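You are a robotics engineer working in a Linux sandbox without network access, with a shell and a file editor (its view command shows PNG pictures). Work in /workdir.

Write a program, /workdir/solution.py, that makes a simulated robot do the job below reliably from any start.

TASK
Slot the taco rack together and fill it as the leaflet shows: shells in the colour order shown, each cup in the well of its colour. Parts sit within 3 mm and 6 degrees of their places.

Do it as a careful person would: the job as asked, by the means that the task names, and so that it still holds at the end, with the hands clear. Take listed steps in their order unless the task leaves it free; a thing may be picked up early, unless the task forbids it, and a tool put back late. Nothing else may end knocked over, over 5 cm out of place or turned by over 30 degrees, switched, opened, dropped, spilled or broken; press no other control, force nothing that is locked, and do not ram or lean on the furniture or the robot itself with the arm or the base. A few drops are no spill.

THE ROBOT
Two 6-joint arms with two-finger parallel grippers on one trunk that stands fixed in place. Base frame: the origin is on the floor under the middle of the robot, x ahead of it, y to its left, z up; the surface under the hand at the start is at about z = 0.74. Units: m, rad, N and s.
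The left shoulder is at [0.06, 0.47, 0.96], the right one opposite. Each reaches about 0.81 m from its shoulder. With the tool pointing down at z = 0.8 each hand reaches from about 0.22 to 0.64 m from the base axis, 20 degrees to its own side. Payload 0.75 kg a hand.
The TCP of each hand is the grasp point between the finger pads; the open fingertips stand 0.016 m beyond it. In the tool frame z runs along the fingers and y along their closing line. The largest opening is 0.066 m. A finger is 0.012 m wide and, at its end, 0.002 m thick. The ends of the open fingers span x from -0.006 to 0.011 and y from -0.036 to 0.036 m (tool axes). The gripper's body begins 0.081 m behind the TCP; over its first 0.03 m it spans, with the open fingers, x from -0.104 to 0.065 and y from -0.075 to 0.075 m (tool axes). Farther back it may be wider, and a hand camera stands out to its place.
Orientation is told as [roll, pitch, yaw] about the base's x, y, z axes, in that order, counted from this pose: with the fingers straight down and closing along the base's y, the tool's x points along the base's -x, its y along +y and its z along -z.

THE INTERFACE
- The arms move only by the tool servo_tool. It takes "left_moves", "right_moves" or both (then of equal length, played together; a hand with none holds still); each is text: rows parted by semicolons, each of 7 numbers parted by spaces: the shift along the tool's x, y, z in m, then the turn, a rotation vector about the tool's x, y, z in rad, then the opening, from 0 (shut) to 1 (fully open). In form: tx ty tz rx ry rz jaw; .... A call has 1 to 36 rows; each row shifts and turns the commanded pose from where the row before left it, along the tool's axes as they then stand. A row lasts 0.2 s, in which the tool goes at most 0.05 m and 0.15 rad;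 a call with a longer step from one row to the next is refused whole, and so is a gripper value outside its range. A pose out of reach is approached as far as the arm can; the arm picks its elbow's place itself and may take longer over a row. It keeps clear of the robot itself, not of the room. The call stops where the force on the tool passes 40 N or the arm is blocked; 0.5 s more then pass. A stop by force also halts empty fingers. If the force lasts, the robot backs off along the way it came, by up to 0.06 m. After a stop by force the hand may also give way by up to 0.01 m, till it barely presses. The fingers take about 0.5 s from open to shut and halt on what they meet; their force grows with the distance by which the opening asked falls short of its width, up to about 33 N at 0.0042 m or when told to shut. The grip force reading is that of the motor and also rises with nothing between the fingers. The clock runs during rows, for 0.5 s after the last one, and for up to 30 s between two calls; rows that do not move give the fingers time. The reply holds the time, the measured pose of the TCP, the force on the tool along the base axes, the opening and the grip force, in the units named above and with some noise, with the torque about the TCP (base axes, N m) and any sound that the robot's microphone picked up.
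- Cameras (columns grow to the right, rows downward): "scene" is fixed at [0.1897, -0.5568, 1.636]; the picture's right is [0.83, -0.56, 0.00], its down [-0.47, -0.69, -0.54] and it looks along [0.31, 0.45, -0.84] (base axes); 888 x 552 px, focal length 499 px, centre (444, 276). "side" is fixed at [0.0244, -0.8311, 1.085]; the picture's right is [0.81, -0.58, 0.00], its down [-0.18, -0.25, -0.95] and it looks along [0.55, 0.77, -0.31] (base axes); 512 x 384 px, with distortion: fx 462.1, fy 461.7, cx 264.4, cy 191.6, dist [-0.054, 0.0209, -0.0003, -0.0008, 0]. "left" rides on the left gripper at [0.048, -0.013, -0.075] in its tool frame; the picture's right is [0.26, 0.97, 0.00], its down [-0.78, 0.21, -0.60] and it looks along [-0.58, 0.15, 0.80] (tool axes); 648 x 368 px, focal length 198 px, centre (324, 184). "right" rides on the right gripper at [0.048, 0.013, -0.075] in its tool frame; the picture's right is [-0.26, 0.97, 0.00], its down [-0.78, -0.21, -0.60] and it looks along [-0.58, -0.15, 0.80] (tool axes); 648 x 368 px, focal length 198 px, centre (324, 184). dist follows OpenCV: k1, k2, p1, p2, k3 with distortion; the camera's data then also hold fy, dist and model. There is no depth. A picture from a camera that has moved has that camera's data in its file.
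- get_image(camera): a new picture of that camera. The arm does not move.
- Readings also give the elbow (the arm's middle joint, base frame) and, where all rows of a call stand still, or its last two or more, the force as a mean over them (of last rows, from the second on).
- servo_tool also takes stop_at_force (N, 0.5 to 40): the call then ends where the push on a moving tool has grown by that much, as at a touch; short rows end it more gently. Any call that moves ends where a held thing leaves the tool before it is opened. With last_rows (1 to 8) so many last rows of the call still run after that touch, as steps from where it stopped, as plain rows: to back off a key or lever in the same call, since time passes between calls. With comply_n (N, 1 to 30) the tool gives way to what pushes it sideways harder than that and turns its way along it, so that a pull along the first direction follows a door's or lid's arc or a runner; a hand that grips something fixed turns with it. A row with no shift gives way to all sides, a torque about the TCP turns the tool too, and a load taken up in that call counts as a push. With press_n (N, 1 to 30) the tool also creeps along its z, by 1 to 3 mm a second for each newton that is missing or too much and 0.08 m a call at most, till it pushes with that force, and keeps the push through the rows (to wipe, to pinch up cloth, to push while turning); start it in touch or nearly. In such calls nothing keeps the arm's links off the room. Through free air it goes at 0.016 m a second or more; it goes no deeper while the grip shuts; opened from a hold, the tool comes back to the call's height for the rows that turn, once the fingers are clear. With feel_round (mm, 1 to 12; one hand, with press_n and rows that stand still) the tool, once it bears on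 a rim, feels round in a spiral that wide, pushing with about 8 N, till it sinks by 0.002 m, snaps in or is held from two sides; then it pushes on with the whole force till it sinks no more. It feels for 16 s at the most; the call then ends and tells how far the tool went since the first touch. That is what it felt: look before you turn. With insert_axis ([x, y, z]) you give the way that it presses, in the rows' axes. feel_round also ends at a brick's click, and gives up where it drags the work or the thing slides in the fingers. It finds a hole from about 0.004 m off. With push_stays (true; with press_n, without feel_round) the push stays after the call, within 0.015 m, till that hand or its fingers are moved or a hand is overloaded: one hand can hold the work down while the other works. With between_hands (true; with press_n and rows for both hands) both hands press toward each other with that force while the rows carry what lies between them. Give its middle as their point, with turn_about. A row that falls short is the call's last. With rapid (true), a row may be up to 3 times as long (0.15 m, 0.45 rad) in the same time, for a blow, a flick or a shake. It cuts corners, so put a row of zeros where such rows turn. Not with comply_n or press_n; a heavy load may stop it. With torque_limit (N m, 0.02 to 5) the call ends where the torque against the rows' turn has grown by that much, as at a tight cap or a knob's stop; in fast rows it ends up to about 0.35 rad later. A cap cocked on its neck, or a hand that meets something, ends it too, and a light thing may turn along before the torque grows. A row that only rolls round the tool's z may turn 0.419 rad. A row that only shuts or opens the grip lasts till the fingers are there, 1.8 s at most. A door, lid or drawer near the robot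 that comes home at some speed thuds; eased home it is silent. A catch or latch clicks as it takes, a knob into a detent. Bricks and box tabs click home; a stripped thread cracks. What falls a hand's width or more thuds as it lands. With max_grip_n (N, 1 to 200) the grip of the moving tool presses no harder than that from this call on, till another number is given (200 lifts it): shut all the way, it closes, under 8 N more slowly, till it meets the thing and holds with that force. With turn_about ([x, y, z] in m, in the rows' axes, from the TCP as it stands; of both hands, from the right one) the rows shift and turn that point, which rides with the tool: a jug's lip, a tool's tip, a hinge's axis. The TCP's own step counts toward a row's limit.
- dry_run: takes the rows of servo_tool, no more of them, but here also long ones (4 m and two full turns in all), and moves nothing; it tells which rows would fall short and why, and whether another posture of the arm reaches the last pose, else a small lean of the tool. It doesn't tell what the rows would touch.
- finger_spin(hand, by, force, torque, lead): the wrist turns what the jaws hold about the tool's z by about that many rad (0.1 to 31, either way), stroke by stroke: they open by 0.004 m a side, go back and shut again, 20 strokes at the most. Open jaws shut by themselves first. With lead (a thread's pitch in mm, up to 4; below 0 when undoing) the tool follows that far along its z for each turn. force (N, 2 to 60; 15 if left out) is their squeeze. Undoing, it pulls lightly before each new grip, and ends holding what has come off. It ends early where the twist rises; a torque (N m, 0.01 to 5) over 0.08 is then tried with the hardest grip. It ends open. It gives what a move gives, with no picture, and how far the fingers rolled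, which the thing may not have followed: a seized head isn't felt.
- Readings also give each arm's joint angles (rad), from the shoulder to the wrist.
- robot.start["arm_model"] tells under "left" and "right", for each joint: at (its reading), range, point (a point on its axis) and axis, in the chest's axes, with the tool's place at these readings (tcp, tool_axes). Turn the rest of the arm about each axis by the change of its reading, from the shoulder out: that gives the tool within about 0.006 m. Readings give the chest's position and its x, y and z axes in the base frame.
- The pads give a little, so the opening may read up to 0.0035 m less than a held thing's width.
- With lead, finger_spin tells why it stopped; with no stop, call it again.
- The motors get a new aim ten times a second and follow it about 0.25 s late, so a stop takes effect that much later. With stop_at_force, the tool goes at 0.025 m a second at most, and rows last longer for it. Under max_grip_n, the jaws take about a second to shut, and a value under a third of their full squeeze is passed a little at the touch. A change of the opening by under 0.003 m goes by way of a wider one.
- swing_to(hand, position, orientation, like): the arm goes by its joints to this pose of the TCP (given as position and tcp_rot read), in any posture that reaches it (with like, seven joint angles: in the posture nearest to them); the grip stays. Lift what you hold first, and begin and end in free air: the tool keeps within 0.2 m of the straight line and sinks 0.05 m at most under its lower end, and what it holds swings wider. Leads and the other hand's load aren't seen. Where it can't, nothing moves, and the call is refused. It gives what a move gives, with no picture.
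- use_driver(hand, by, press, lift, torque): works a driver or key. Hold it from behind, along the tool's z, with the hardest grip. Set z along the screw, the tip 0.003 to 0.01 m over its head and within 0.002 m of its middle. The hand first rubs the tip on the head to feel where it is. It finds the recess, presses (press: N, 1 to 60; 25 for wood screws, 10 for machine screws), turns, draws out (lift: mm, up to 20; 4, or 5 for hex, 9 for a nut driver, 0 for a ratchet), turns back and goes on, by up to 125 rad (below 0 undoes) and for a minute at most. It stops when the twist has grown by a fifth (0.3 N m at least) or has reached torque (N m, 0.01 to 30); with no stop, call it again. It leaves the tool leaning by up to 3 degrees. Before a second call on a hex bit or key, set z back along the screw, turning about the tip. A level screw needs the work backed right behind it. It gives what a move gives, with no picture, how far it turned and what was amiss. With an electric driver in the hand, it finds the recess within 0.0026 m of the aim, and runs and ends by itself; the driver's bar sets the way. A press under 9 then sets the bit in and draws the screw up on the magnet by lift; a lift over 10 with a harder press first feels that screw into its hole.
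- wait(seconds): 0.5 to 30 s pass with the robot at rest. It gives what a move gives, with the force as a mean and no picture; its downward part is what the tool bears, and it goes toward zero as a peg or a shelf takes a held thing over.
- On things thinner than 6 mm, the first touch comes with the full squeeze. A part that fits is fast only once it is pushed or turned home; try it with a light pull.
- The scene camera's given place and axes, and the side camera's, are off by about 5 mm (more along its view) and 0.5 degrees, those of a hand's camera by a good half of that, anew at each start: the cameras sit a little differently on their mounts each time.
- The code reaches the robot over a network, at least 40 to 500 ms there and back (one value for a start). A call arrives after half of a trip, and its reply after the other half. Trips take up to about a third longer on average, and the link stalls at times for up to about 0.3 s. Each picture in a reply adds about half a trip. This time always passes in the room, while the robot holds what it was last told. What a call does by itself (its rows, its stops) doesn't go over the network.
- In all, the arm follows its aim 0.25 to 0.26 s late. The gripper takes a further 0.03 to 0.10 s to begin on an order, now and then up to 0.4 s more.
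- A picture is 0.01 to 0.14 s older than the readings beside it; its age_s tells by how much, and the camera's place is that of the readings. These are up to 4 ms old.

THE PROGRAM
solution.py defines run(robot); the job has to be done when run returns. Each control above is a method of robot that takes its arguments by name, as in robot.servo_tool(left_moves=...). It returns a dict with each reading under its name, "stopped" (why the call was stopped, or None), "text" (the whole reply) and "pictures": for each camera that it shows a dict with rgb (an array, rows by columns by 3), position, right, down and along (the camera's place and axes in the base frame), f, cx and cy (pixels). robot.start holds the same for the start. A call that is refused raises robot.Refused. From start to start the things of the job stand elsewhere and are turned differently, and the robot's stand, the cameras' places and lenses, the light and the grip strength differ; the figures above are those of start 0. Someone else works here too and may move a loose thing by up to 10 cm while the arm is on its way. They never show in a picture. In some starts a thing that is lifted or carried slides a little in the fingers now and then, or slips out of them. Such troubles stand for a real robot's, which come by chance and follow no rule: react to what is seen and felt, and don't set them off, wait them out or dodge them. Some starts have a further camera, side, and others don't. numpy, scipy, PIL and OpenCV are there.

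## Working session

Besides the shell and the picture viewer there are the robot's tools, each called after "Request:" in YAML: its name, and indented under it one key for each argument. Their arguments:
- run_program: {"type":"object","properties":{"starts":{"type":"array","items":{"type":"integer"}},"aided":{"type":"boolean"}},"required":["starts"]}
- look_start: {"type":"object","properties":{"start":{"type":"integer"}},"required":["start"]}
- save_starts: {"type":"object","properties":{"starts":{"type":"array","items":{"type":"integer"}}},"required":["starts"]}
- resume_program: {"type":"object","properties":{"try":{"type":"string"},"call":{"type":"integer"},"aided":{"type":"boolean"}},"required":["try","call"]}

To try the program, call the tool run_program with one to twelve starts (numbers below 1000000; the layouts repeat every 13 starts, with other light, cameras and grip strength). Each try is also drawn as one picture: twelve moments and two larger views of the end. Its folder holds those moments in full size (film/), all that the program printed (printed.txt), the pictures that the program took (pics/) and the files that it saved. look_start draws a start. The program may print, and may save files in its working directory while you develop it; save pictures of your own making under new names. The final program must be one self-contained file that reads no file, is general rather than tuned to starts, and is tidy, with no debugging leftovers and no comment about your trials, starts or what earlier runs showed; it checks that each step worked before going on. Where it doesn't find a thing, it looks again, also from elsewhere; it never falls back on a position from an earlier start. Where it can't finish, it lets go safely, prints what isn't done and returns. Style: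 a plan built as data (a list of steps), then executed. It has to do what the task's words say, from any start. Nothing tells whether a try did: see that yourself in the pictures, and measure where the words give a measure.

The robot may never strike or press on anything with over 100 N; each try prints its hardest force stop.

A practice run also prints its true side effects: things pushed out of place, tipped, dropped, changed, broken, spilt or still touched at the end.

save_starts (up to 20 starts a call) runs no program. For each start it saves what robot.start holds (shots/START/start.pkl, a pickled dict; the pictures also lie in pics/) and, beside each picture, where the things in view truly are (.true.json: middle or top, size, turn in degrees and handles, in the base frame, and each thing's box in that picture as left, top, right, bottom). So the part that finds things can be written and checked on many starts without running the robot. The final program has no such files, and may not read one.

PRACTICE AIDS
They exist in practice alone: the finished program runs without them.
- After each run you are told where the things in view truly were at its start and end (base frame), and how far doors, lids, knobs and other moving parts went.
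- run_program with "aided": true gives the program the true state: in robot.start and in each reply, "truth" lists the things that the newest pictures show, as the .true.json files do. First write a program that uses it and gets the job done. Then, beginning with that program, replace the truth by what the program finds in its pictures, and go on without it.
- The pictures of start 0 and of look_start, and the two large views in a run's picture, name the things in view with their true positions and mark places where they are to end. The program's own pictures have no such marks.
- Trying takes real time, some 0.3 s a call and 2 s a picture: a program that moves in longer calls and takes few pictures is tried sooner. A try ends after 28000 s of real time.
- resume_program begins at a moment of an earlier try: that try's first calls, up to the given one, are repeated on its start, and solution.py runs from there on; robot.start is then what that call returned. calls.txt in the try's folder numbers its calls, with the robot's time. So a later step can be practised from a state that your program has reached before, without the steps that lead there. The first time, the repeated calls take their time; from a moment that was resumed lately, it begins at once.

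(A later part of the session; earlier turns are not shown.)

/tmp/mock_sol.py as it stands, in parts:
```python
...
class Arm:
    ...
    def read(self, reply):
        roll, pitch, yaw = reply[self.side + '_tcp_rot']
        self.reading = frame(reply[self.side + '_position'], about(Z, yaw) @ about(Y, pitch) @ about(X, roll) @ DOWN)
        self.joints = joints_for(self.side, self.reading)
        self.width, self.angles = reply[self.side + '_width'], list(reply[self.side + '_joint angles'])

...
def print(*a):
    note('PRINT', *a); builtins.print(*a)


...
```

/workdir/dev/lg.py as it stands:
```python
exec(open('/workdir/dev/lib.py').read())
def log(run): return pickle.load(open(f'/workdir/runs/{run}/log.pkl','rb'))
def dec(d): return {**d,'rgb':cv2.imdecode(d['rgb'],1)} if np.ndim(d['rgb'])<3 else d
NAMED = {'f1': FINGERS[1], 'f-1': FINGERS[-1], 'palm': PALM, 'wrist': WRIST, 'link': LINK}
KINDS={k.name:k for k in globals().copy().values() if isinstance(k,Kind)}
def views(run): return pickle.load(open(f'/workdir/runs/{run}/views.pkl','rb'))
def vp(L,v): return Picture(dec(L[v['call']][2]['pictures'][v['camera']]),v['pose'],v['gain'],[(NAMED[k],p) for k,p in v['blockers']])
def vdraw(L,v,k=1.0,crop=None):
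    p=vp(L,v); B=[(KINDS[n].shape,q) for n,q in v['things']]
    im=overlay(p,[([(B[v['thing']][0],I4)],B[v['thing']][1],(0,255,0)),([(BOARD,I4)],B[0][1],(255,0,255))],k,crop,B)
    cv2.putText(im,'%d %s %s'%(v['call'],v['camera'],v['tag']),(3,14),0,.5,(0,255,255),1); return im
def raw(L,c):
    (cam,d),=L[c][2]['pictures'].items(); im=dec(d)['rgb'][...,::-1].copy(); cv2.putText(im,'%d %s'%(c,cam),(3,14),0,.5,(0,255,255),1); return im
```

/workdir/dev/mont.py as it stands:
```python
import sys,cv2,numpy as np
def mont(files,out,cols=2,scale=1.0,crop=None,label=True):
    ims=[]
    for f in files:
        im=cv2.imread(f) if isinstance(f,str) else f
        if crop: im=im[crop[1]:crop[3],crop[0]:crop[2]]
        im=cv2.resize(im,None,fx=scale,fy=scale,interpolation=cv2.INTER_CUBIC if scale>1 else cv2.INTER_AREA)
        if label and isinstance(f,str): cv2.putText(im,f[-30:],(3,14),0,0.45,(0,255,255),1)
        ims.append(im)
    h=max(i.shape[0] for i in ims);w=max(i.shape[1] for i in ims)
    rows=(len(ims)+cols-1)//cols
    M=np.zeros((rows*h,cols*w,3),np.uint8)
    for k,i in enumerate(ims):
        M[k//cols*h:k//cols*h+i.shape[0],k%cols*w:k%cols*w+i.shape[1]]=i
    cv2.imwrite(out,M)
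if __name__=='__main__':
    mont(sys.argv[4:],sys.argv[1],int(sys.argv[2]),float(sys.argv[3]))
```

```bash
cd /workdir && cat dev/lib.py && cut -c1-230 runs/009_start4/notes.txt | grep -v cand | head -190
```

```text
import glob,pickle,sys,time,json
sys.path.insert(0,'/workdir/dev')
for _f in sorted(glob.glob('/workdir/dev/src/*.py')): exec(compile(open(_f).read(),_f,'exec'))
from mont import mont
np.set_printoptions(linewidth=220,suppress=True,precision=2)
from scipy.spatial.transform import Rotation as Rot
def rpy(a): return Rot.from_euler('xyz',a).as_matrix()@np.diag([-1.,1,-1])
def overlay(pic,groups,k=2,crop=None,others=()):
    im=(np.clip(pic.rgb[...,::-1],0,1)**0.8*255).astype(np.uint8)
    im=cv2.resize(im,None,fx=k,fy=k,interpolation=cv2.INTER_CUBIC)
    for parts,pose,col in groups:
        m=visible_marks(pic,parts,pose,others)
        if len(m.point)==0: continue
        px,n=cast(pic,m,pose)
        for p,o in zip(px,m.outline): cv2.circle(im,(int((p[0]*k-.5)*16),int((p[1]*k-.5)*16)),12 if o else 8,col if o else (255,255,0),-1,cv2.LINE_AA,4)
    if crop is not None: im=im[int(crop[1]*k):int(crop[3]*k),int(crop[0]*k):int(crop[2]*k)]
    return im
def mount_of(start,h):
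    m=start['arm_model'][h]; u,_,v=np.linalg.svd(np.array(m['tool_axes']).T)
    return inverse(frame(start[h+'_position'],u@v))@camera_pose(start['pictures'][h])
def fingers(tool,w): return [(FINGERS[s],tool@frame((0,s*w/2,0))) for s in(1,-1)]
def tpose(t):
    n=t['name']; y=t['yaw']*DEG+(np.pi/2 if n in('cross foot','taco shell','slotted holder') else 0)
    return flat(t['centre'][0],t['centre'][1],t['foot_top_z'][0],y)
I4=np.eye(4)
def vpic(v): return Picture(v['data'],v['cam'],v['gain'],pair(FINGERS,v['width'],v['tool']))
from scipy.spatial import cKDTree
def shapefit(make,x0,views,psig,iters=(4,3,2,2,1.5,1.5),sig=2.0):
    """views: list of [pic,prior,slack,others,pose]"""
    x=np.array(x0,float); n=len(x)
    for reach in iters:
        sh=make(x); pert=[make(x+0.1*e) for e in np.eye(n)]; H=np.eye(n)/sig**2; g=(np.array(x0)-x)/sig**2; sup=[]
        for v in views:
            pic,prior,sl,others,pose=v
            f=refine(pic,[(sh,I4)],prior,sl,pose,others,(reach,reach)); v[4]=pose=f.pose; sup.append(f.support)
            m=visible_marks(pic,[(sh,I4)],pose,others,1.5)
            if len(m.point)<8: continue
            A,o,w=edge_terms(pic,m,pose,reach); w=w/(1+(o/max(.6,reach/2.5))**2)**2
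            J=[]
            for p in pert:
                k=cKDTree(np.c_[p.point,p.out*.002]).query(np.c_[m.point,m.out*.002])[1]; d=p.point[k]-m.point; t=unit(p.along[k]); d-=t*(d*t).sum(1,keepdims=True)
                J.append(((d@pose[:3,:3].T)*A[:,:3]).sum(1)/0.1)
            J=np.array(J).T; B=A@sl; K=np.linalg.inv((B.T*w)@B+np.eye(sl.shape[1])); C=(J.T*w)@B
            u=np.linalg.lstsq(sl,gap(pose,prior),rcond=None)[0]
            H+=(J.T*w)@J-C@K@C.T; g+=J.T@(w*o)-C@K@(B.T@(w*o)+u)
        x=x+np.linalg.solve(H,g); print(reach,x.round(2),'sup %.2f'%np.mean(sup))
    print('sd',np.sqrt(np.diag(np.linalg.inv(H))))
    return x
def scat(series,title='',size=(420,300),xr=None,yr=None):
    """series: list of (x,y,bgr,radius)"""
    im=np.full((size[1],size[0],3),255,np.uint8)
    xs=np.concatenate([np.ravel(s[0]) for s in series]); ys=np.concatenate([np.ravel(s[1]) for s in series])
    xr=xr or (xs.min(),xs.max()+1e-9); yr=yr or (ys.min(),ys.max()+1e-9)
    P=lambda x,y:(int(40+(x-xr[0])/(xr[1]-xr[0])*(size[0]-50)),int(size[1]-20-(y-yr[0])/(yr[1]-yr[0])*(size[1]-40)))
    for y in np.linspace(*yr,7): cv2.line(im,P(xr[0],y),P(xr[1],y),(215,215,215)); cv2.putText(im,'%.3g'%y,(0,P(0,y)[1]),0,.35,(0,0,0))
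    for x in np.linspace(*xr,5): cv2.putText(im,'%.3g'%x,(P(x,0)[0]-12,size[1]-4),0,.35,(0,0,0))
    for x,y,c,r in series:
        for a,b in zip(np.ravel(x),np.ravel(y)): cv2.circle(im,P(a,b),abs(r),c,-1 if r>0 else 1,cv2.LINE_AA)
    cv2.putText(im,title,(45,12),0,.45,(0,0,0)); return im
def truth_of(n):
    out={}
    for f in sorted(glob.glob(f'/workdir/shots/{n}/pics/*.true.json')):
        d=json.load(open(f)); d=[v for v in d.values() if isinstance(v,list)][0]
        for t in d: out[(t['name'],tuple(t['centre']))]=t
    return list(out.values())
def scene_of(n,cam='scene'):
    d=pickle.load(open(f'/workdir/shots/{n}/start.pkl','rb'))['pictures'][cam]
    return Picture(d,camera_pose(d),Picture(d,camera_pose(d)).table_gain())
def ortho(pic,img,z=.77,k=600):
    xs,ys=np.meshgrid(np.arange(.9,.1,-1/k),np.arange(.6,-.8,-1/k),indexing='ij')
    px=pic.project(np.dstack([xs,ys,xs*0+z]))
    return cv2.remap(img,(px-.5).astype(np.float32),None,cv2.INTER_LINEAR)
[0 0s] STEP calibrate on the board
[13 62s] mount left 0.90 [ 2.5 -1.2  2.1][ 0.  -0.2 -0.1]
[15 68s]   fit l board merit 0.84 sup 0.91 305 [9.7 3.2 3.7][ 0.9 -0.7  0.6] T[  9 -10   3] y0 t0
[17 71s]   fit l board merit 0.89 sup 0.99 403 [-3.8  0.5 -4.9][0.5 0.7 0.2] T[ 3 -1 -5] y0 t0
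[19 76s]   fit l board merit 0.86 sup 0.96 440 [-1.2  0.3 -1.6][ 0.3  0.  -0. ] T[ 0 -7 -2] y-0 t0
[21 81s]   fit l board merit 0.83 sup 0.94 359 [ 0.3  0.6 -0.4][0.2 0.  0.2] T[-1 -8  0] y-0 t0
[23 85s]   fit l board merit 0.83 sup 0.94 305 [0.5 0.5 0.3][ 0.1 -0.  -0. ] T[-2 -8  0] y-1 t0
[23 85s] offsets [  1.2   8.  -14.  -11.2 -27.4   7.5] [-0. -0. -0.  0. -0. -0.] [0.6 0.4 0.5 0.4 0.4]
[29 99s] mount right 0.74 [ 3.8 -0.  -3.9][ 0.1  0.  -0.1]
[31 107s]   fit r board merit 0.72 sup 0.81 277 [-16.3  14.7  -1.7][-0.2  0.1  3.7] T[11  9 -2] y3 t0
[32 113s] PRINT calibrate on the board: the right arm stopped: out of reach
[38 121s] mount left 0.91 [ 2.5 -1.2  2.2][ 0.  -0.2 -0.1]
[40 126s]   fit l board merit 0.88 sup 0.99 370 [-0.5 -0.3 -0.7][-0.1  0.1 -0.2] T[-11  -1  -1] y-2 t0
[42 131s]   fit l board merit 0.86 sup 0.93 322 [ 0.1 -1.3  0.8][-0.1  0.2 -0.1] T[-8 -2  1] y-1 t0
[44 136s]   fit l board merit 0.85 sup 0.96 383 [0.3 0.8 0.1][ 0.2 -0.   0.1] T[-6 -4  0] y-1 t0
[46 143s]   fit l board merit 0.85 sup 0.94 352 [ 0.1  0.3 -0.7][ 0.2 -0.2  0.1] T[-6 -5 -1] y-1 t0
[48 147s]   fit l board merit 0.83 sup 0.98 344 [ 0.7  0.5 -0.3][ 0.1 -0.2  0.1] T[-5 -6  0] y-1 t0
[48 147s] offsets [ -1.8   7.5 -13.3 -11.8 -28.    8.2] [ 0. -0. -0. -0. -0. -0.] [0.6 0.6 0.5 0.5 0.4]
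[54 165s] mount right 0.75 [ 3.8 -0.  -3.9][ 0.1  0.  -0.1]
[56 173s]   fit r board merit 0.72 sup 0.81 272 [-15.   16.9  -1.8][-0.1  0.2  3.9] T[11 10 -2] y3 t0
[58 181s]   fit r board merit 0.61 sup 0.75 253 [-0.6 16.  10.4][ 1.4 -0.4  1.2] T[ 5  1 10] y-0 t0
[60 187s]   fit r board merit 0.55 sup 0.68 112 [-0.2 -1.8 -2. ][-0.4 -0.4 -0.2] T[-8 -5 -2] y-1 t0
[60 187s]   fit r board merit 0.55 sup 0.70 115 [-1.9 17.2 -1.6][-0.3 -0.1  0.4] T[-10  -6  -2] y-1 t0
[60 187s]   fit r board merit 0.16 sup 0.17 38 [-0.3  0.6 -0.5][-0.1  0.   0.1] T[-99  75   0] y-57 t0
[60 187s]   fit r board merit 0.18 sup 0.13 29 [ 4.5  1.5 -0.7][ 0.1 -0.5  1.5] T[-36  40   0] y-26 t0
[62 194s]   fit r board merit 0.72 sup 0.79 230 [0.4 2.1 1.2][ 0.  -0.4 -0.2] T[-6 -4  1] y-1 t0
[64 199s]   fit r board merit 0.83 sup 0.99 317 [-0.8  0.3  0.2][ 0.   0.1 -0. ] T[-8 -3  0] y-1 t0
[64 199s] offsets [ -7.5   7.5 -13.4 -11.8 -28.    7.9] [-19.3   1.1  -2.    6.8  25.6  35.1] [0.6 0.6 0.5 0.5 0.4 2.2 0.8 0.9 1.4 0.3]
[66 207s] STEP bring the board within reach
[70 236s] haul (41.7, array([38.5,  7. ]), -176, 'left', (0.04, np.float64(2.3269134805909024)), 9, ['yellow shell', 'red cup', 'green cup'])
[70 236s] pick yellow shell left cost 0.00 grip 48 [32.8 -6.2]
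[73 271s]   fit l yellow shell merit 0.73 sup 0.71 114 [ 2.1 -1.8  0.1][-0.   0.1  2.1] T[-6 -1  0] y-0 t0
[75 273s]   fit l yellow shell merit 0.81 sup 0.87 145 [ 0.1 -0.6 -0. ][-0.   0.2  0. ] T[-7 -1 -1] y-0 t0
[77 278s]   settle l 2 [ 0.8 -0.5 -1.6][0.1 0.  0.2] bias [-2.8  5.9  6.1][-0.6  0.8 -1. ]
[79 281s]   shut 1.40 [ 1.5  0.7 -1.3][ 0.4 -0.2  0.2]
[81 284s]   meas yellow shell 1 sup 0.80 d [-0.7  0.8 -0.3][1.  0.5 0.2]  T[ 6  1 -2] y-1 t0 B T[-8 -3  0] y-1 t0
[81 284s] put down yellow shell [24.  -9.5]
[83 293s] let go
[86 299s] pick red cup right cost 0.00 grip 1 [ 44. -11.]
[90 314s]   fit r red cup merit 0.65 sup 0.60 55 [ 1.5  2.5 -0.1][ 0. -0.  0.] T[ 1 -5  0] y0 t0
[92 317s]   fit r red cup merit 0.65 sup 0.58 79 [-0.7 -0.8 -0.1][-0.  0. -0.] T[ 1 -6  0] y0 t0
[95 324s]   settle r 3 [ 0.9  0.8 -0.2][ 0.5 -0.  -0. ] bias [-0.4  1.1  1.9][ 0.3 -0.1  0.1]
[97 328s]   shut 54.60 [-0.1 -0.4 -0.3][ 0.2  0.1 -0. ]
[99 330s]   meas red cup 1 sup 0.60 d [ 8.2 -1.9 -4.4][-0.5  1.6  0.2]  T[ 9 -8 -4] y0 t0 B T[-8 -3  0] y-1 t0
[99 330s] put down red cup [ 39. -12.]
[101 335s] let go
[104 340s] pick green cup left cost 0.00 grip 1 [44.7 10.1]
[106 346s]   fit l green cup merit 0.68 sup 0.69 63 [ 0.1 -0.9 -0.1][0. 0. 0.] T[ 5 -6  0] y0 t0
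[108 348s]   fit l green cup merit 0.75 sup 0.79 108 [-0.3 -0.2 -0.4][-0.   0.1  0. ] T[ 5 -6  0] y0 t0
[110 353s]   settle l 2 [-1.3  0.2  1.3][ 0.1 -0.1  0.1] bias [0.6 4.2 3.9][-0.5  0.7 -1.3]
[112 357s]   shut 54.90 [-0.8  0.9  1. ][ 0.4  0.2 -0. ]
[114 360s]   meas green cup 1 sup 0.72 d [ 1.1 -0.2 -0.7][ 0.2 -0.7 -0. ]  T[ 4 -6  0] y0 t0 B T[-8 -3  0] y-1 t0
[114 360s] put down green cup [34.  20.5]
[116 365s] let go
[121 375s]   fit l board merit 0.88 sup 0.97 336 [ 0.1  0.3 -0.1][ 0.1 -0.1  0.1] T[-8 -3  0] y-1 t0
[123 378s]   fit l board merit 0.85 sup 0.91 336 [-0.6  0.  -0.2][ 0.1 -0.   0.1] T[-8 -3  0] y-1 t0
[126 385s]   settle l 3 [-0.7  0.4 -2.5][0.3 0.1 0. ] bias [2.2 0.7 2.4][-0.7  0.5 -1.4]
[128 388s]   shut 18.90 [ 4.1 -2.2  4.7][-0.1 -0.9 -0.6]
[131 397s]   fit l board merit 0.82 sup 0.88 281 [-6.1 -3.1  0.1][ 0.1  0.1 -2. ] T[-8 -1  0] y0 t0
[133 401s]   fit l board merit 0.52 sup 0.38 125 [-2.8  0.5  0.3][-0.  -0.   2.6] T[ -1 -27   0] y13 t0
[133 401s]   fit l board merit 0.83 sup 0.87 306 [-0.  -0.  -0.2][ 0.1  0.1 -0. ] T[-7  2  0] y-1 t0
[133 401s]   fit l board merit 0.83 sup 0.87 304 [15.9 17.9 -0.2][ 0.   0.1 10. ] T[-7  3  0] y-1 t0
[133 401s]   fit l board merit 0.84 sup 0.89 312 [-16.3 -29.3  -0.3][  0.1   0.2 -14.6] T[-7  2  0] y-0 t0
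[138 412s]   fit l board merit 0.90 sup 1.00 343 [ 5.2 -3.  -0.8][-0.2  0.2  1.7] T[-6  3 -1] y-1 t0
[138 412s] haul (21.0, array([38.5,  7. ]), -180, 'left', (0.04, np.float64(1.0)), 14, [])
[141 429s]   fit l board merit 0.88 sup 0.99 505 [ 0.6 -0.5 -0.2][-0.  -0.1 -0. ] T[-7  3  0] y-1 t0
[143 432s]   fit l board merit 0.82 sup 0.86 352 [-0.5 -0.8 -0.5][ 0.   0.1 -0.1] T[-7  3  0] y-1 t0
[145 438s]   settle l 2 [ 0.4 -1.1  0.8][ 0.2 -0.1 -0.1] bias [-0.8  5.3  5.2][-0.7  0.7 -1.5]
[147 441s]   shut 17.80 [ 1.1 -0.9  3.9][-0.1 -0.2 -0.1]
[149 444s]   fit l board merit 0.79 sup 0.82 306 [-0.9 -2.6 -0.8][-0.1  0.2 -0.9] T[-7  5 -1] y-1 t0
[151 448s]   fit l board merit 0.80 sup 0.83 308 [-0.  -3.1 -0.5][-0.1  0.2 -1. ] T[-6  6  0] y-1 t0
[156 455s]   fit l board merit 0.89 sup 1.00 463 [-0.3  0.5 -0.1][-0.  -0.   0.3] T[-5  5  0] y-1 t0
[156 455s] haul (17.2, array([38.5,  7. ]), -178, 'left', (0.05, np.float64(0.5)), 14, [])
[158 467s]   fit l board merit 0.89 sup 1.00 438 [-0.  -0.1 -0.3][-0.1  0.1 -0.1] T[-5  5  0] y-1 t0
[160 470s]   fit l board merit 0.86 sup 0.94 515 [-0.   0.3 -0.6][-0.1  0.2  0.1] T[-5  5 -1] y-1 t0
[164 480s]   settle l 4 [ 0.9 -0.4 -0.3][0.1 0.  0. ] bias [-0.2  7.1  6.5][-0.7  0.9 -1.5]
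[166 483s]   shut 23.80 [ 2.6 -0.1  3.8][-0.1 -0.2 -0.5]
[168 484s]   fit l board merit 0.80 sup 0.84 415 [-0.5 -0.4 -0.7][ 0.   0.2 -0.3] T[-5  5 -1] y-1 t0
[170 487s]   fit l board merit 0.78 sup 0.81 400 [-0.5 -0.8 -0.5][ 0.   0.1 -0.5] T[-4  6  0] y-0 t0
[172 490s]   fit l board merit 0.79 sup 0.84 411 [-0.2 -1.6 -0.4][-0.2  0.2 -0.8] T[-4  6  0] y-1 t0
[177 498s]   fit l board merit 0.89 sup 0.97 493 [ 0.4 -1.6 -0.7][-0.1  0.2  0.6] T[-3  6 -1] y-1 t0
[177 498s] haul (16.7, array([38.5,  7. ]), -180, 'left', (0.05, np.float64(0.5)), 14, [])
[179 505s]   fit l board merit 0.88 sup 0.96 426 [-0.  -0.2 -0.9][-0.1  0.2 -0.2] T[-3  6 -1] y-1 t0
[181 508s]   fit l board merit 0.86 sup 0.95 524 [-0.4  0.5 -0.7][-0.2  0.3  0.1] T[-3  5 -1] y-1 t0
[184 516s]   settle l 3 [-0.   0.6 -0.1][-0.2  0.1 -0. ] bias [-0.7  8.9  6.5][-0.6  1.  -1.5]
[186 519s]   shut 22.00 [1.5 0.2 4. ][-0.3  0.   0.2]
[188 521s]   fit l board merit 0.81 sup 0.89 437 [ 0.1 -0.6 -0.5][-0.1  0.1 -0.3] T[-4  6  0] y-1 t0
[190 524s]   fit l board merit 0.80 sup 0.86 422 [ 0.1 -0.5 -0.5][-0.1  0.1 -0.3] T[-5  6 -1] y-1 t0
[192 527s]   fit l board merit 0.79 sup 0.84 418 [ 0.1  0.  -0.5][-0.1  0.1 -0.1] T[-5  6 -1] y-1 t0
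[197 533s]   fit l board merit 0.88 sup 0.96 487 [ 0.4  1.  -0.4][-0.1  0.2 -0.3] T[-4  5  0] y-0 t0
[197 533s] haul None
[197 533s] STEP set in the outer cross foot
[197 533s] pick cross foot left cost 5.65 grip 0 [46.3 23.6]
[199 543s]   fit l holder merit 0.40 sup 0.60 325 [ 0.3 -1.  -0.9][ 0. -0.  0.] T[ 9 -3 -1] y-1 t0
[199 543s]   fit l holder merit 0.40 sup 0.59 323 [-0.2 -0.3 -0.9][ 0. -0.  0.] T[ 9 -3 -1] y-1 t0
[199 543s]   fit l holder merit 0.26 sup 0.35 176 [ 0.2 -0.1 -0. ][ 0.1 -0.   0. ] T[59 -3  0] y-1 t0
[199 543s]   fit l holder merit 0.18 sup 0.36 125 [-0.2 -0.1  0. ][ 0.1 -0.  -0.2] T[-9 73  0] y-1 t0
[201 552s]   fit l holder merit 0.41 sup 0.58 328 [-0.   0.4 -1.2][ 0.1 -0.   0.2] T[ 8 -3 -1] y-1 t0
[201 552s]   fit l holder merit 0.41 sup 0.58 331 [ 0.  -0.1 -1.2][ 0.1 -0.   0. ] T[ 8 -3 -1] y-1 t0
[201 552s]   fit l holder merit 0.18 sup 0.27 130 [ 0.   0.  -0.3][ 0.1 -0.1 -0.1] T[-9 73  0] y-1 t0
[201 552s]   fit l holder merit 0.24 sup 0.32 158 [-0.2 -0.3 -0.5][-0.  0. -0.] T[59 -3 -1] y-1 t0
[201 552s]   meas cross foot 1 sup 0.77 d [ 0.1 -0.1  0. ][ 0.5  0.  -0.1]  T[ 8 -3 -1] y-1 t0 B T[-4  5  0] y-0 t0
[203 563s]   settle l 2 [0.1 1.1 1.4][-0.2  0.1  0.1] bias [3.7 5.4 1.8][-0.6  1.1 -1.5]
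[205 566s]   shut 3.80 [-0.2  1.7  0.4][-0.1  0.1 -0.1]
[207 569s]   meas cross foot 1 sup 0.87 d [ 1.3 -0.1  0.2][-0.3 -0.7 -0.3]  T[ 9 -3  0] y-1 t0 B T[-4  5  0] y-0 t0
[209 584s] watch True range 0.21 [-17.3   6.4   9.7]
[211 584s]   meas cross foot 2 sup 0.78 d [ 0.7 -0.   1.8][ 0.5  0.3 -0.1] seat [ 2.9 -4.3 26.9][-2.8 -0.1  0.1] T[-5 -5  3] y-1 t3 B T[-5  4  1] y-0 t0
[214 592s]   settle l 3 [-0.5  0.2 -0.2][ 0.2 -0.1 -0. ] bias [0.7 2.7 3.6][-0.7  0.9 -1.4]
[216 592s]   meas cross foot 2 sup 0.79 d [ 0.8 -0.1 -0.1][-0.2  0.  -0.1] seat [ 0.8 -2.6 15.3][-4.4  0.1 -0.3] T[-4 -4  2] y-2 t4 B T[-4  4  0] y-0 t0
[216 592s] lower
[219 597s]   meas cross foot 2 sup 0.83 d [-1.  -0.1 -0.9][-0.2  1.2 -0.8] seat [ 0.7 -1.3  2.5][-0.3  1.5 -0.6] T[-5 -4  1] y-1 t3 B T[-4  4  0] y-1 t0
[222 603s]   meas cross foot 2 sup 0.85 d [-0.4  0.   0. ][ 0.1  0.9 -0.1] seat [ 0.8 -0.9  1.7][-0.6  1.  -0.1] T[-4 -4  1] y-2 t2 B T[-3  4  0] y-1 t0
[222 603s] lowered True
[222 603s] let go
[227 611s]   meas cross foot 2 sup 0.72 d [ 0.1  0.7 -0.7][ 0.1 -0.7 -0.5] seat [ 0.6 -0.1  0.4][-0.5  0.3 -0.6] T[-7 -3  0] y-1 t0 B T[-3  4 -1] y-1 t0
[227 611s] STEP set in the inner cross foot
[227 611s] pick cross foot left cost 0.00 grip 3 [45.1 20.3]
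[229 621s]   fit l holder merit 0.39 sup 0.49 237 [-0.2  0.3 -0.1][ 0.  0. -0.] T[ 8 -4  0] y-1 t0
[229 621s]   fit l holder merit 0.21 sup 0.24 113 [0.1 0.  0. ][ 0. -0.  0.] T[  7 -39   0] y-1 t0
[229 621s]   fit l holder merit 0.20 sup 0.22 90 [-0.2 -0.   0. ][0. 0. 0.] T[-43 -39   0] y-1 t0
[229 621s]   fit l holder merit 0.15 sup 0.16 75 [ 0.  -0.1  0.1][ 0. -0.  0.] T[ 58 -38   0] y-1 t0
[231 629s]   fit l holder merit 0.46 sup 0.60 286 [ 0.9  0.3 -0.7][-0.1 -0.1  0.2] T[ 8 -4 -1] y-0 t0
[231 629s]   fit l holder merit 0.15 sup 0.12 58 [ 0.1 -0.3  0.2][0.  0.  0.4] T[-54 -12   0] y39 t0
[231 629s]   fit l holder merit 0.10 sup 0.07 35 [-2.9  0.9 -0. ][ 0.   0.  -0.2] T[-56  14   0] y-83 t0
[231 629s]   fit l holder merit 0.17 sup 0.11 60 [-3.2 -1.9 -0.1][-0.   0.  -1.4] T[ 60 -23   0] y-21 t0
[231 629s]   meas cross foot 1 sup 0.71 d [-0.   0.2 -0. ][ 0.2  0.1 -0.1]  T[ 8 -4 -1] y-0 t0 B T[-3  4 -1] y-1 t0
[235 644s]   settle l 4 [ 0.3 -0.2  0.6][-0.1  0.  -0.2] bias [4.4 4.2 1.9][-0.6  0.9 -1.6]
[237 648s]   shut 3.80 [1.4 0.2 1.1][-0.2 -0.2 -0.1]
[239 650s]   meas cross foot 1 sup 0.75 d [-1.   0.  -0.3][-0.   0.5  0.2]  T[ 8 -3  0] y-0 t0 B T[-3  4 -1] y-1 t0
[241 660s] watch True range 0.30 [21.6 15.6 13.4]
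[243 660s]   meas cross foot 2 sup 0.78 d [-0.5 -0.5  0.6][-0.7 -0.1  0.3] seat [ 0.7  1.  22.7][-4.7 -0.4  0.2] T[5 4 2] y-1 t4 B T[-5  6  2] y-1 t0
[246 669s]   settle l 3 [ 0.1 -0.2 -0.9][-0.  -0.2 -0.1] bias [0.7 7.2 5.9][-0.6  1.  -1.4]
[248 669s]   meas cross foot 2 sup 0.81 d [-0.4 -0.1  0.1][-0.   0.3  0.2] seat [ 0.3 -1.3 14.1][-3.7  0.2  0. ] T[5 3 2] y0 t3 B T[-4  5  1] y-1 t0
[248 669s] lower
[251 674s]   meas cross foot 2 sup 0.78 d [-0.4 -0.3 -0.8][-0.7  1.5 -0. ] seat [ 0.  -0.5 -0.2][-0.6  1.5  0.3] T[4 4 0] y-0 t0 B T[-4  6  0] y-1 t0
[251 674s] lowered True
[251 674s] let go
[256 681s]   meas cross foot 2 sup 0.71 d [ 0.   0.5 -0.4][ 0.4  0.2 -0.2] seat [ 0.1 -0.3 -0.6][-0.4  1.7  0.2] T[ 4  3 -1] y-1 t0 B T[-4  6  0] y-1 t0
[256 681s] STEP set in the first rail
[256 681s] pick notched rail left cost 0.00 grip 3 [47.7 26.9]
[258 689s]   fit l holder merit 0.43 sup 0.56 188 [-0.2  0.9 -0.6][ 0.1 -0.  -0.3] T[ 8 -4 -1] y-1 t0
[260 692s]   fit l holder merit 0.39 sup 0.48 174 [ 0.6 -0.2 -0.5][-0.  -0.1  0.1] T[ 9 -4  0] y-1 t0
[260 692s]   meas notched rail 1 sup 0.66 d [ 0.4 -0.1  0. ][ 0.   0.  -0.2]  T[ 9 -3  0] y-1 t0 B T[-4  6  0] y-1 t0
[263 700s]   settle l 3 [-0.6  0.1  0.1][ 0.1 -0.  -0.1] bias [5.3 3.9 0.9][-0.6  1.  -1.3]
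[265 704s]   shut 3.80 [-0.2 -0.   0.4][-0.  -0.1 -0.2]
[267 706s]   meas notched rail 1 sup 0.61 d [-0.2  0.2  0.4][0.2 0.3 0.1]  T[ 8 -3  0] y-1 t1 B T[-4  6  0] y-1 t0
[269 712s] watch True range 0.27 [  4.6 -24.6  10.6]
[271 712s]   meas notched rail 2 sup 0.62 d [0.5 1.8 0.1][2.5 0.4 0. ] seat [ 3.  -0.6 53.5][2.8 0.5 0.1] T[ 6 -5  2] y-1 t0 B T[-5  6  1] y-1 t0
[275 723s]   settle l 4 [-0.8 -0.6  0.2][-0.2 -0.   0. ] bias [1.3 5.3 4.4][-0.7  0.9 -1.3]
[277 723s]   meas notched rail 2 sup 0.70 d [0.9 2.1 0.1][ 3.2 -0.   0.8] seat [-0.3  1.2 43.1][ 2.9 -0.1  0.8] T[ 6 -4  1] y-0 t3 B T[-5  5  0] y-1 t0
[278 728s]   settle l 1 [-0.3 -0.2 -0.2][ 0.  -0.1  0.1] bias [1.3 5.3 4.4][-0.7  0.9 -1.3]
[280 728s]   meas notched rail 2 sup 0.68 d [-0.3  0.1  0.1][ 0.2 -0.2  0.1] seat [-0.2  0.  42.1][ 0.2 -0.4  0.2] T[ 5 -5  1] y0 t6 B T[-5  6  0] y-1 t0
[280 728s] lower
[283 732s]   meas notched rail 2 sup 0.65 d [ 0.   1.8 -0.5][ 3.9 -0.  -0.3] seat [-0.9  1.4 23.2][ 4.   0.3 -0.3] T[ 6 -4  1] y-0 t6 B T[-5  6  0] y-1 t0
[286 737s]   meas notched rail 2 sup 0.69 d [ 1.   0.2 -0.3][ 0.6 -2.1  0.4] seat [ 2.2 -1.2 13. ][ 0.4 -2.5 -0.1] T[ 5 -4 -1] y0 t10 B T[-5  5  0] y-1 t0
[289 743s]   meas notched rail 2 sup 0.72 d [1.  0.2 0.1][ 0.5 -2.1  0.2] seat [ 2.  -0.1 12.6][ 0.5 -2.7 -0.2] T[ 5 -4 -1] y-0 t10 B T[-5  5  0] y-1 t0
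[289 743s] lowered False
[292 748s]   meas notched rail 2 sup 0.66 d [-0.3  4.2 -0.3][ 7.  -0.6 -0.9] seat [-0.1  6.1 52.1][ 8.  -2.7 -0.7] T[ 4 -2 -2] y-2 t10 B T[-4  5 -1] y-1 t0
[293 753s]   settle l 1 [-0.3 -0.3 -0.1][-0.1  0.   0.2] bias [1.3 5.3 4.4][-0.7  0.9 -1.3]
[295 753s]   meas notched rail 2 sup 0.66 d [0.4 0.5 0.5][ 0.4 -0.2  0.6] seat [-0.3  0.1 41.6][ 0.4 -0.2  0.7] T[ 6 -2 -1] y-1 t18 B T[-4  5  0] y-1 t0
[297 759s]   settle l 2 [ 0.1 -0.3  0.1][ 0.2  0.1 -0.2] bias [2.3 5.5 4.6][-0.4  0.9 -1.6]
[299 759s]   meas notched rail 2 sup 0.69 d [ 0.1  0.3 -0. ][1.  0.1 0.4] seat [ 0.1  0.3 42. ][1.2 0.3 0.1] T[ 5 -2 -1] y-1 t18 B T[-5  5  0] y-1 t0
[299 759s] lower
[302 764s]   meas notched rail 2 sup 0.65 d [-0.3 -0.   0.1][ 0.1  0.2 -0.1] seat [-0.2 -0.3 23.8][ 0.3  0.4 -0.3] T[ 5 -2 -1] y-0 t19 B T[-5  5  0] y-1 t0
[305 768s]   meas notched rail 2 sup 0.75 d [ 0.7 -0.6 -0.1][-0.5 -1.8  0.8] seat [ 2.5 -2.3 14.2][-0.5 -1.8  0.5] T[ 5 -2 -1] y-0 t19 B T[-5  4  0] y-1 t0
[308 774s]   meas notched rail 2 sup 0.74 d [ 0.7 -0.6  0.3][-0.7 -1.6  0.7] seat [ 2.5 -3.2 14.1][-1.2 -1.8  0.9] T[ 6 -3 -1] y-1 t19 B T[-5  5  0] y-1 t0
[308 774s] lowered False
[311 779s]   meas notched rail 2 sup 0.64 d [ 0.6  4.3 -0. ][ 6.4 -0.2  0. ] seat [ 2.3  7.2 52.8][ 6.  -1.6  0.7] T[ 5 -1 -2] y-0 t19 B T[-5  5 -1] y-1 t0
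[313 786s]   settle l 2 [-0.4  0.6 -0.7][ 0.1 -0.2 -0.3] bias [1.8 5.8 4. ][-0.6  1.  -1.4]
[315 786s]   meas notched rail 2 sup 0.65 d [-0.3  2.3  0.5][ 4.5 -0.2 -0.2] seat [-0.8  3.2 40.9][ 4.8 -0.3 -0.4] T[ 5 -1 -1] y-0 t24 B T[-6  5  0] y-1 t0
[316 791s]   settle l 1 [ 0.1  0.4 -0.5][ 0.2 -0.1  0.1] bias [1.8 5.8 4. ][-0.6  1.  -1.4]
[318 791s]   meas notched rail 2 sup 0.69 d [-0.4  3.   0.5][5.4 0.3 0.7] seat [-0.2  3.3 42.2][5.5 0.2 0.7] T[ 5  0 -1] y-0 t29 B T[-6  5  0] y-1 t0
[321 800s]   settle l 3 [0.2 0.7 0.4][ 0.2 -0.1  0. ] bias [2.2 5.7 4.2][-0.8  1.  -1.3]
[323 800s]   meas notched rail 2 sup 0.63 d [0.2 3.1 0.7][6.  0.7 1.3] seat [ 0.7  4.4 43.3][6.2 0.5 1.4] T[ 6  0 -1] y1 t35 B T[-5  5  0] y-1 t0
[323 800s] lower
[326 805s]   meas notched rail 2 sup 0.59 d [-0.1  0.4  0.2][ 1.6 -0.5 -1. ] seat [ 3.4  1.7 23.2][ 1.9 -0.5 -0.6] T[ 6  0 -2] y0 t40 B T[-4  5  0] y-1 t0
[329 809s]   meas notched rail 2 sup 0.73 d [ 0.   2.  -1.2][ 6.3 -0.1 -0.1] seat [ 4.9  1.5 13.4][ 5.6 -0.8  0.2] T[ 5  0 -3] y-0 t42 B T[-4  5 -1] y-1 t0
[332 818s]   meas notched rail 2 sup 0.63 d [0.  1.6 1.4][ 0.3 -0.5  0.7] seat [ 5.6  3.1 12.6][-0.1 -1.5  0.3] T[ 6  2 -3] y1 t49 B T[-3  6 -1] y-1 t0
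[332 818s] lowered False
[335 822s]   meas notched rail 2 sup 0.42 d [-0.8  0.9  1.9][-0.4  2.5 -1.7] seat [ 0.4  4.9 52.7][ 0.4  2.1 -0.8] T[ 6  2 -1] y-1 t48 B T[-2  5 -1] y-1 t0
[336 827s]   settle l 1 [ 0.4  0.1 -0.5][ 0.2 -0.1  0.2] bias [2.2 5.7 4.2][-0.8  1.  -1.3]
[338 827s]   meas notched rail 2 sup 0.48 d [1.6 0.4 0.5][-0.2 -2.1  2.2] seat [ 2.   0.8 41.3][ 0.1 -2.2  2.4] T[5 2 0] y1 t48 B T[-3  5  0] y-1 t0
[340 834s]   settle l 2 [ 0.2  0.1 -0.4][-0.  -0.2 -0.2] bias [0.7 5.4 3.4][-1.   1.2 -1.4]
[342 834s]   meas notched rail 2 sup 0.51 d [-1.2 -0.4 -0.5][-0.6 -0.2 -1.1] seat [-2.6 -0.2 40.9][-0.6 -0.5 -0.8] T[ 5  2 -1] y-0 t48 B T[-4  5  0] y-2 t0
[343 839s]   settle l 1 [0.6 0.1 0.1][-0.1  0.1  0. ] bias [0.7 5.4 3.4][-1.   1.2 -1.4]
[345 839s]   meas notched rail 2 sup 0.48 d [0.5 0.1 0.5][0.4 0.1 0.6] seat [ 2.6  0.1 42.4][0.4 0.3 0.4] T[6 2 0] y1 t48 B T[-3  5  0] y-1 t0
[345 839s] lower
[348 843s]   meas notched rail 2 sup 0.59 d [-0.2 -1.9 -1.8][0.4 0.3 0.5] seat [-0.7 -1.5 21.6][0.4 0.4 0.3] T[ 5  0 -2] y1 t48 B T[-4  6 -1] y-1 t0
[351 848s]   meas notched rail 2 sup 0.67 d [ 0.3  1.4 -1.3][ 7.  -1.   1.6] seat [ 3.4  1.  10.3][ 6.5 -1.7  1.2] T[ 5 -2 -4] y2 t49 B T[-5  6 -1] y-1 t0
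[354 857s]   meas notched rail 2 sup 0.55 d [0.8 1.8 1. ][ 2.1 -1.5  1.9] seat [4.1 2.5 9.5][ 1.8 -2.4  1. ] T[ 5 -1 -3] y3 t56 B T[-4  9 -2] y-1 t0
```

```bash
cd /workdir && export OMP_NUM_THREADS=1 OPENBLAS_NUM_THREADS=1 && cat dev/mont.py && cat > /tmp/a.py <<'E'
exec(open('/workdir/dev/lg.py').read())
L=log('009_start4'); V=views('009_start4')
ims=[vdraw(L,v,1.5) for v in V if v['call'] in (270,271,276,277,291,292)]
print([(v['call'],v['camera']) for v in V if 265<v['call']<295])
cv2.imwrite('/workdir/dev/v/a.png',np.vstack([np.hstack(ims[i:i+2]) for i in (0,2,4)]))
E
python /tmp/a.py
```

```text
import sys,cv2,numpy as np
def mont(files,out,cols=2,scale=1.0,crop=None,label=True):
    ims=[]
    for f in files:
        im=cv2.imread(f) if isinstance(f,str) else f
        if crop: im=im[crop[1]:crop[3],crop[0]:crop[2]]
        im=cv2.resize(im,None,fx=scale,fy=scale,interpolation=cv2.INTER_CUBIC if scale>1 else cv2.INTER_AREA)
        if label and isinstance(f,str): cv2.putText(im,f[-30:],(3,14),0,0.45,(0,255,255),1)
        ims.append(im)
    h=max(i.shape[0] for i in ims);w=max(i.shape[1] for i in ims)
    rows=(len(ims)+cols-1)//cols
    M=np.zeros((rows*h,cols*w,3),np.uint8)
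    for k,i in enumerate(ims):
        M[k//cols*h:k//cols*h+i.shape[0],k%cols*w:k%cols*w+i.shape[1]]=i
    cv2.imwrite(out,M)
if __name__=='__main__':
    mont(sys.argv[4:],sys.argv[1],int(sys.argv[2]),float(sys.argv[3]))
[(267, 'left'), (270, 'right'), (271, 'left'), (276, 'right'), (277, 'left'), (279, 'right'), (280, 'left'), (282, 'right'), (283, 'left'), (285, 'right'), (286, 'left'), (288, 'right'), (289, 'left'), (291, 'right'), (292, 'left'), (294, 'right')]
```

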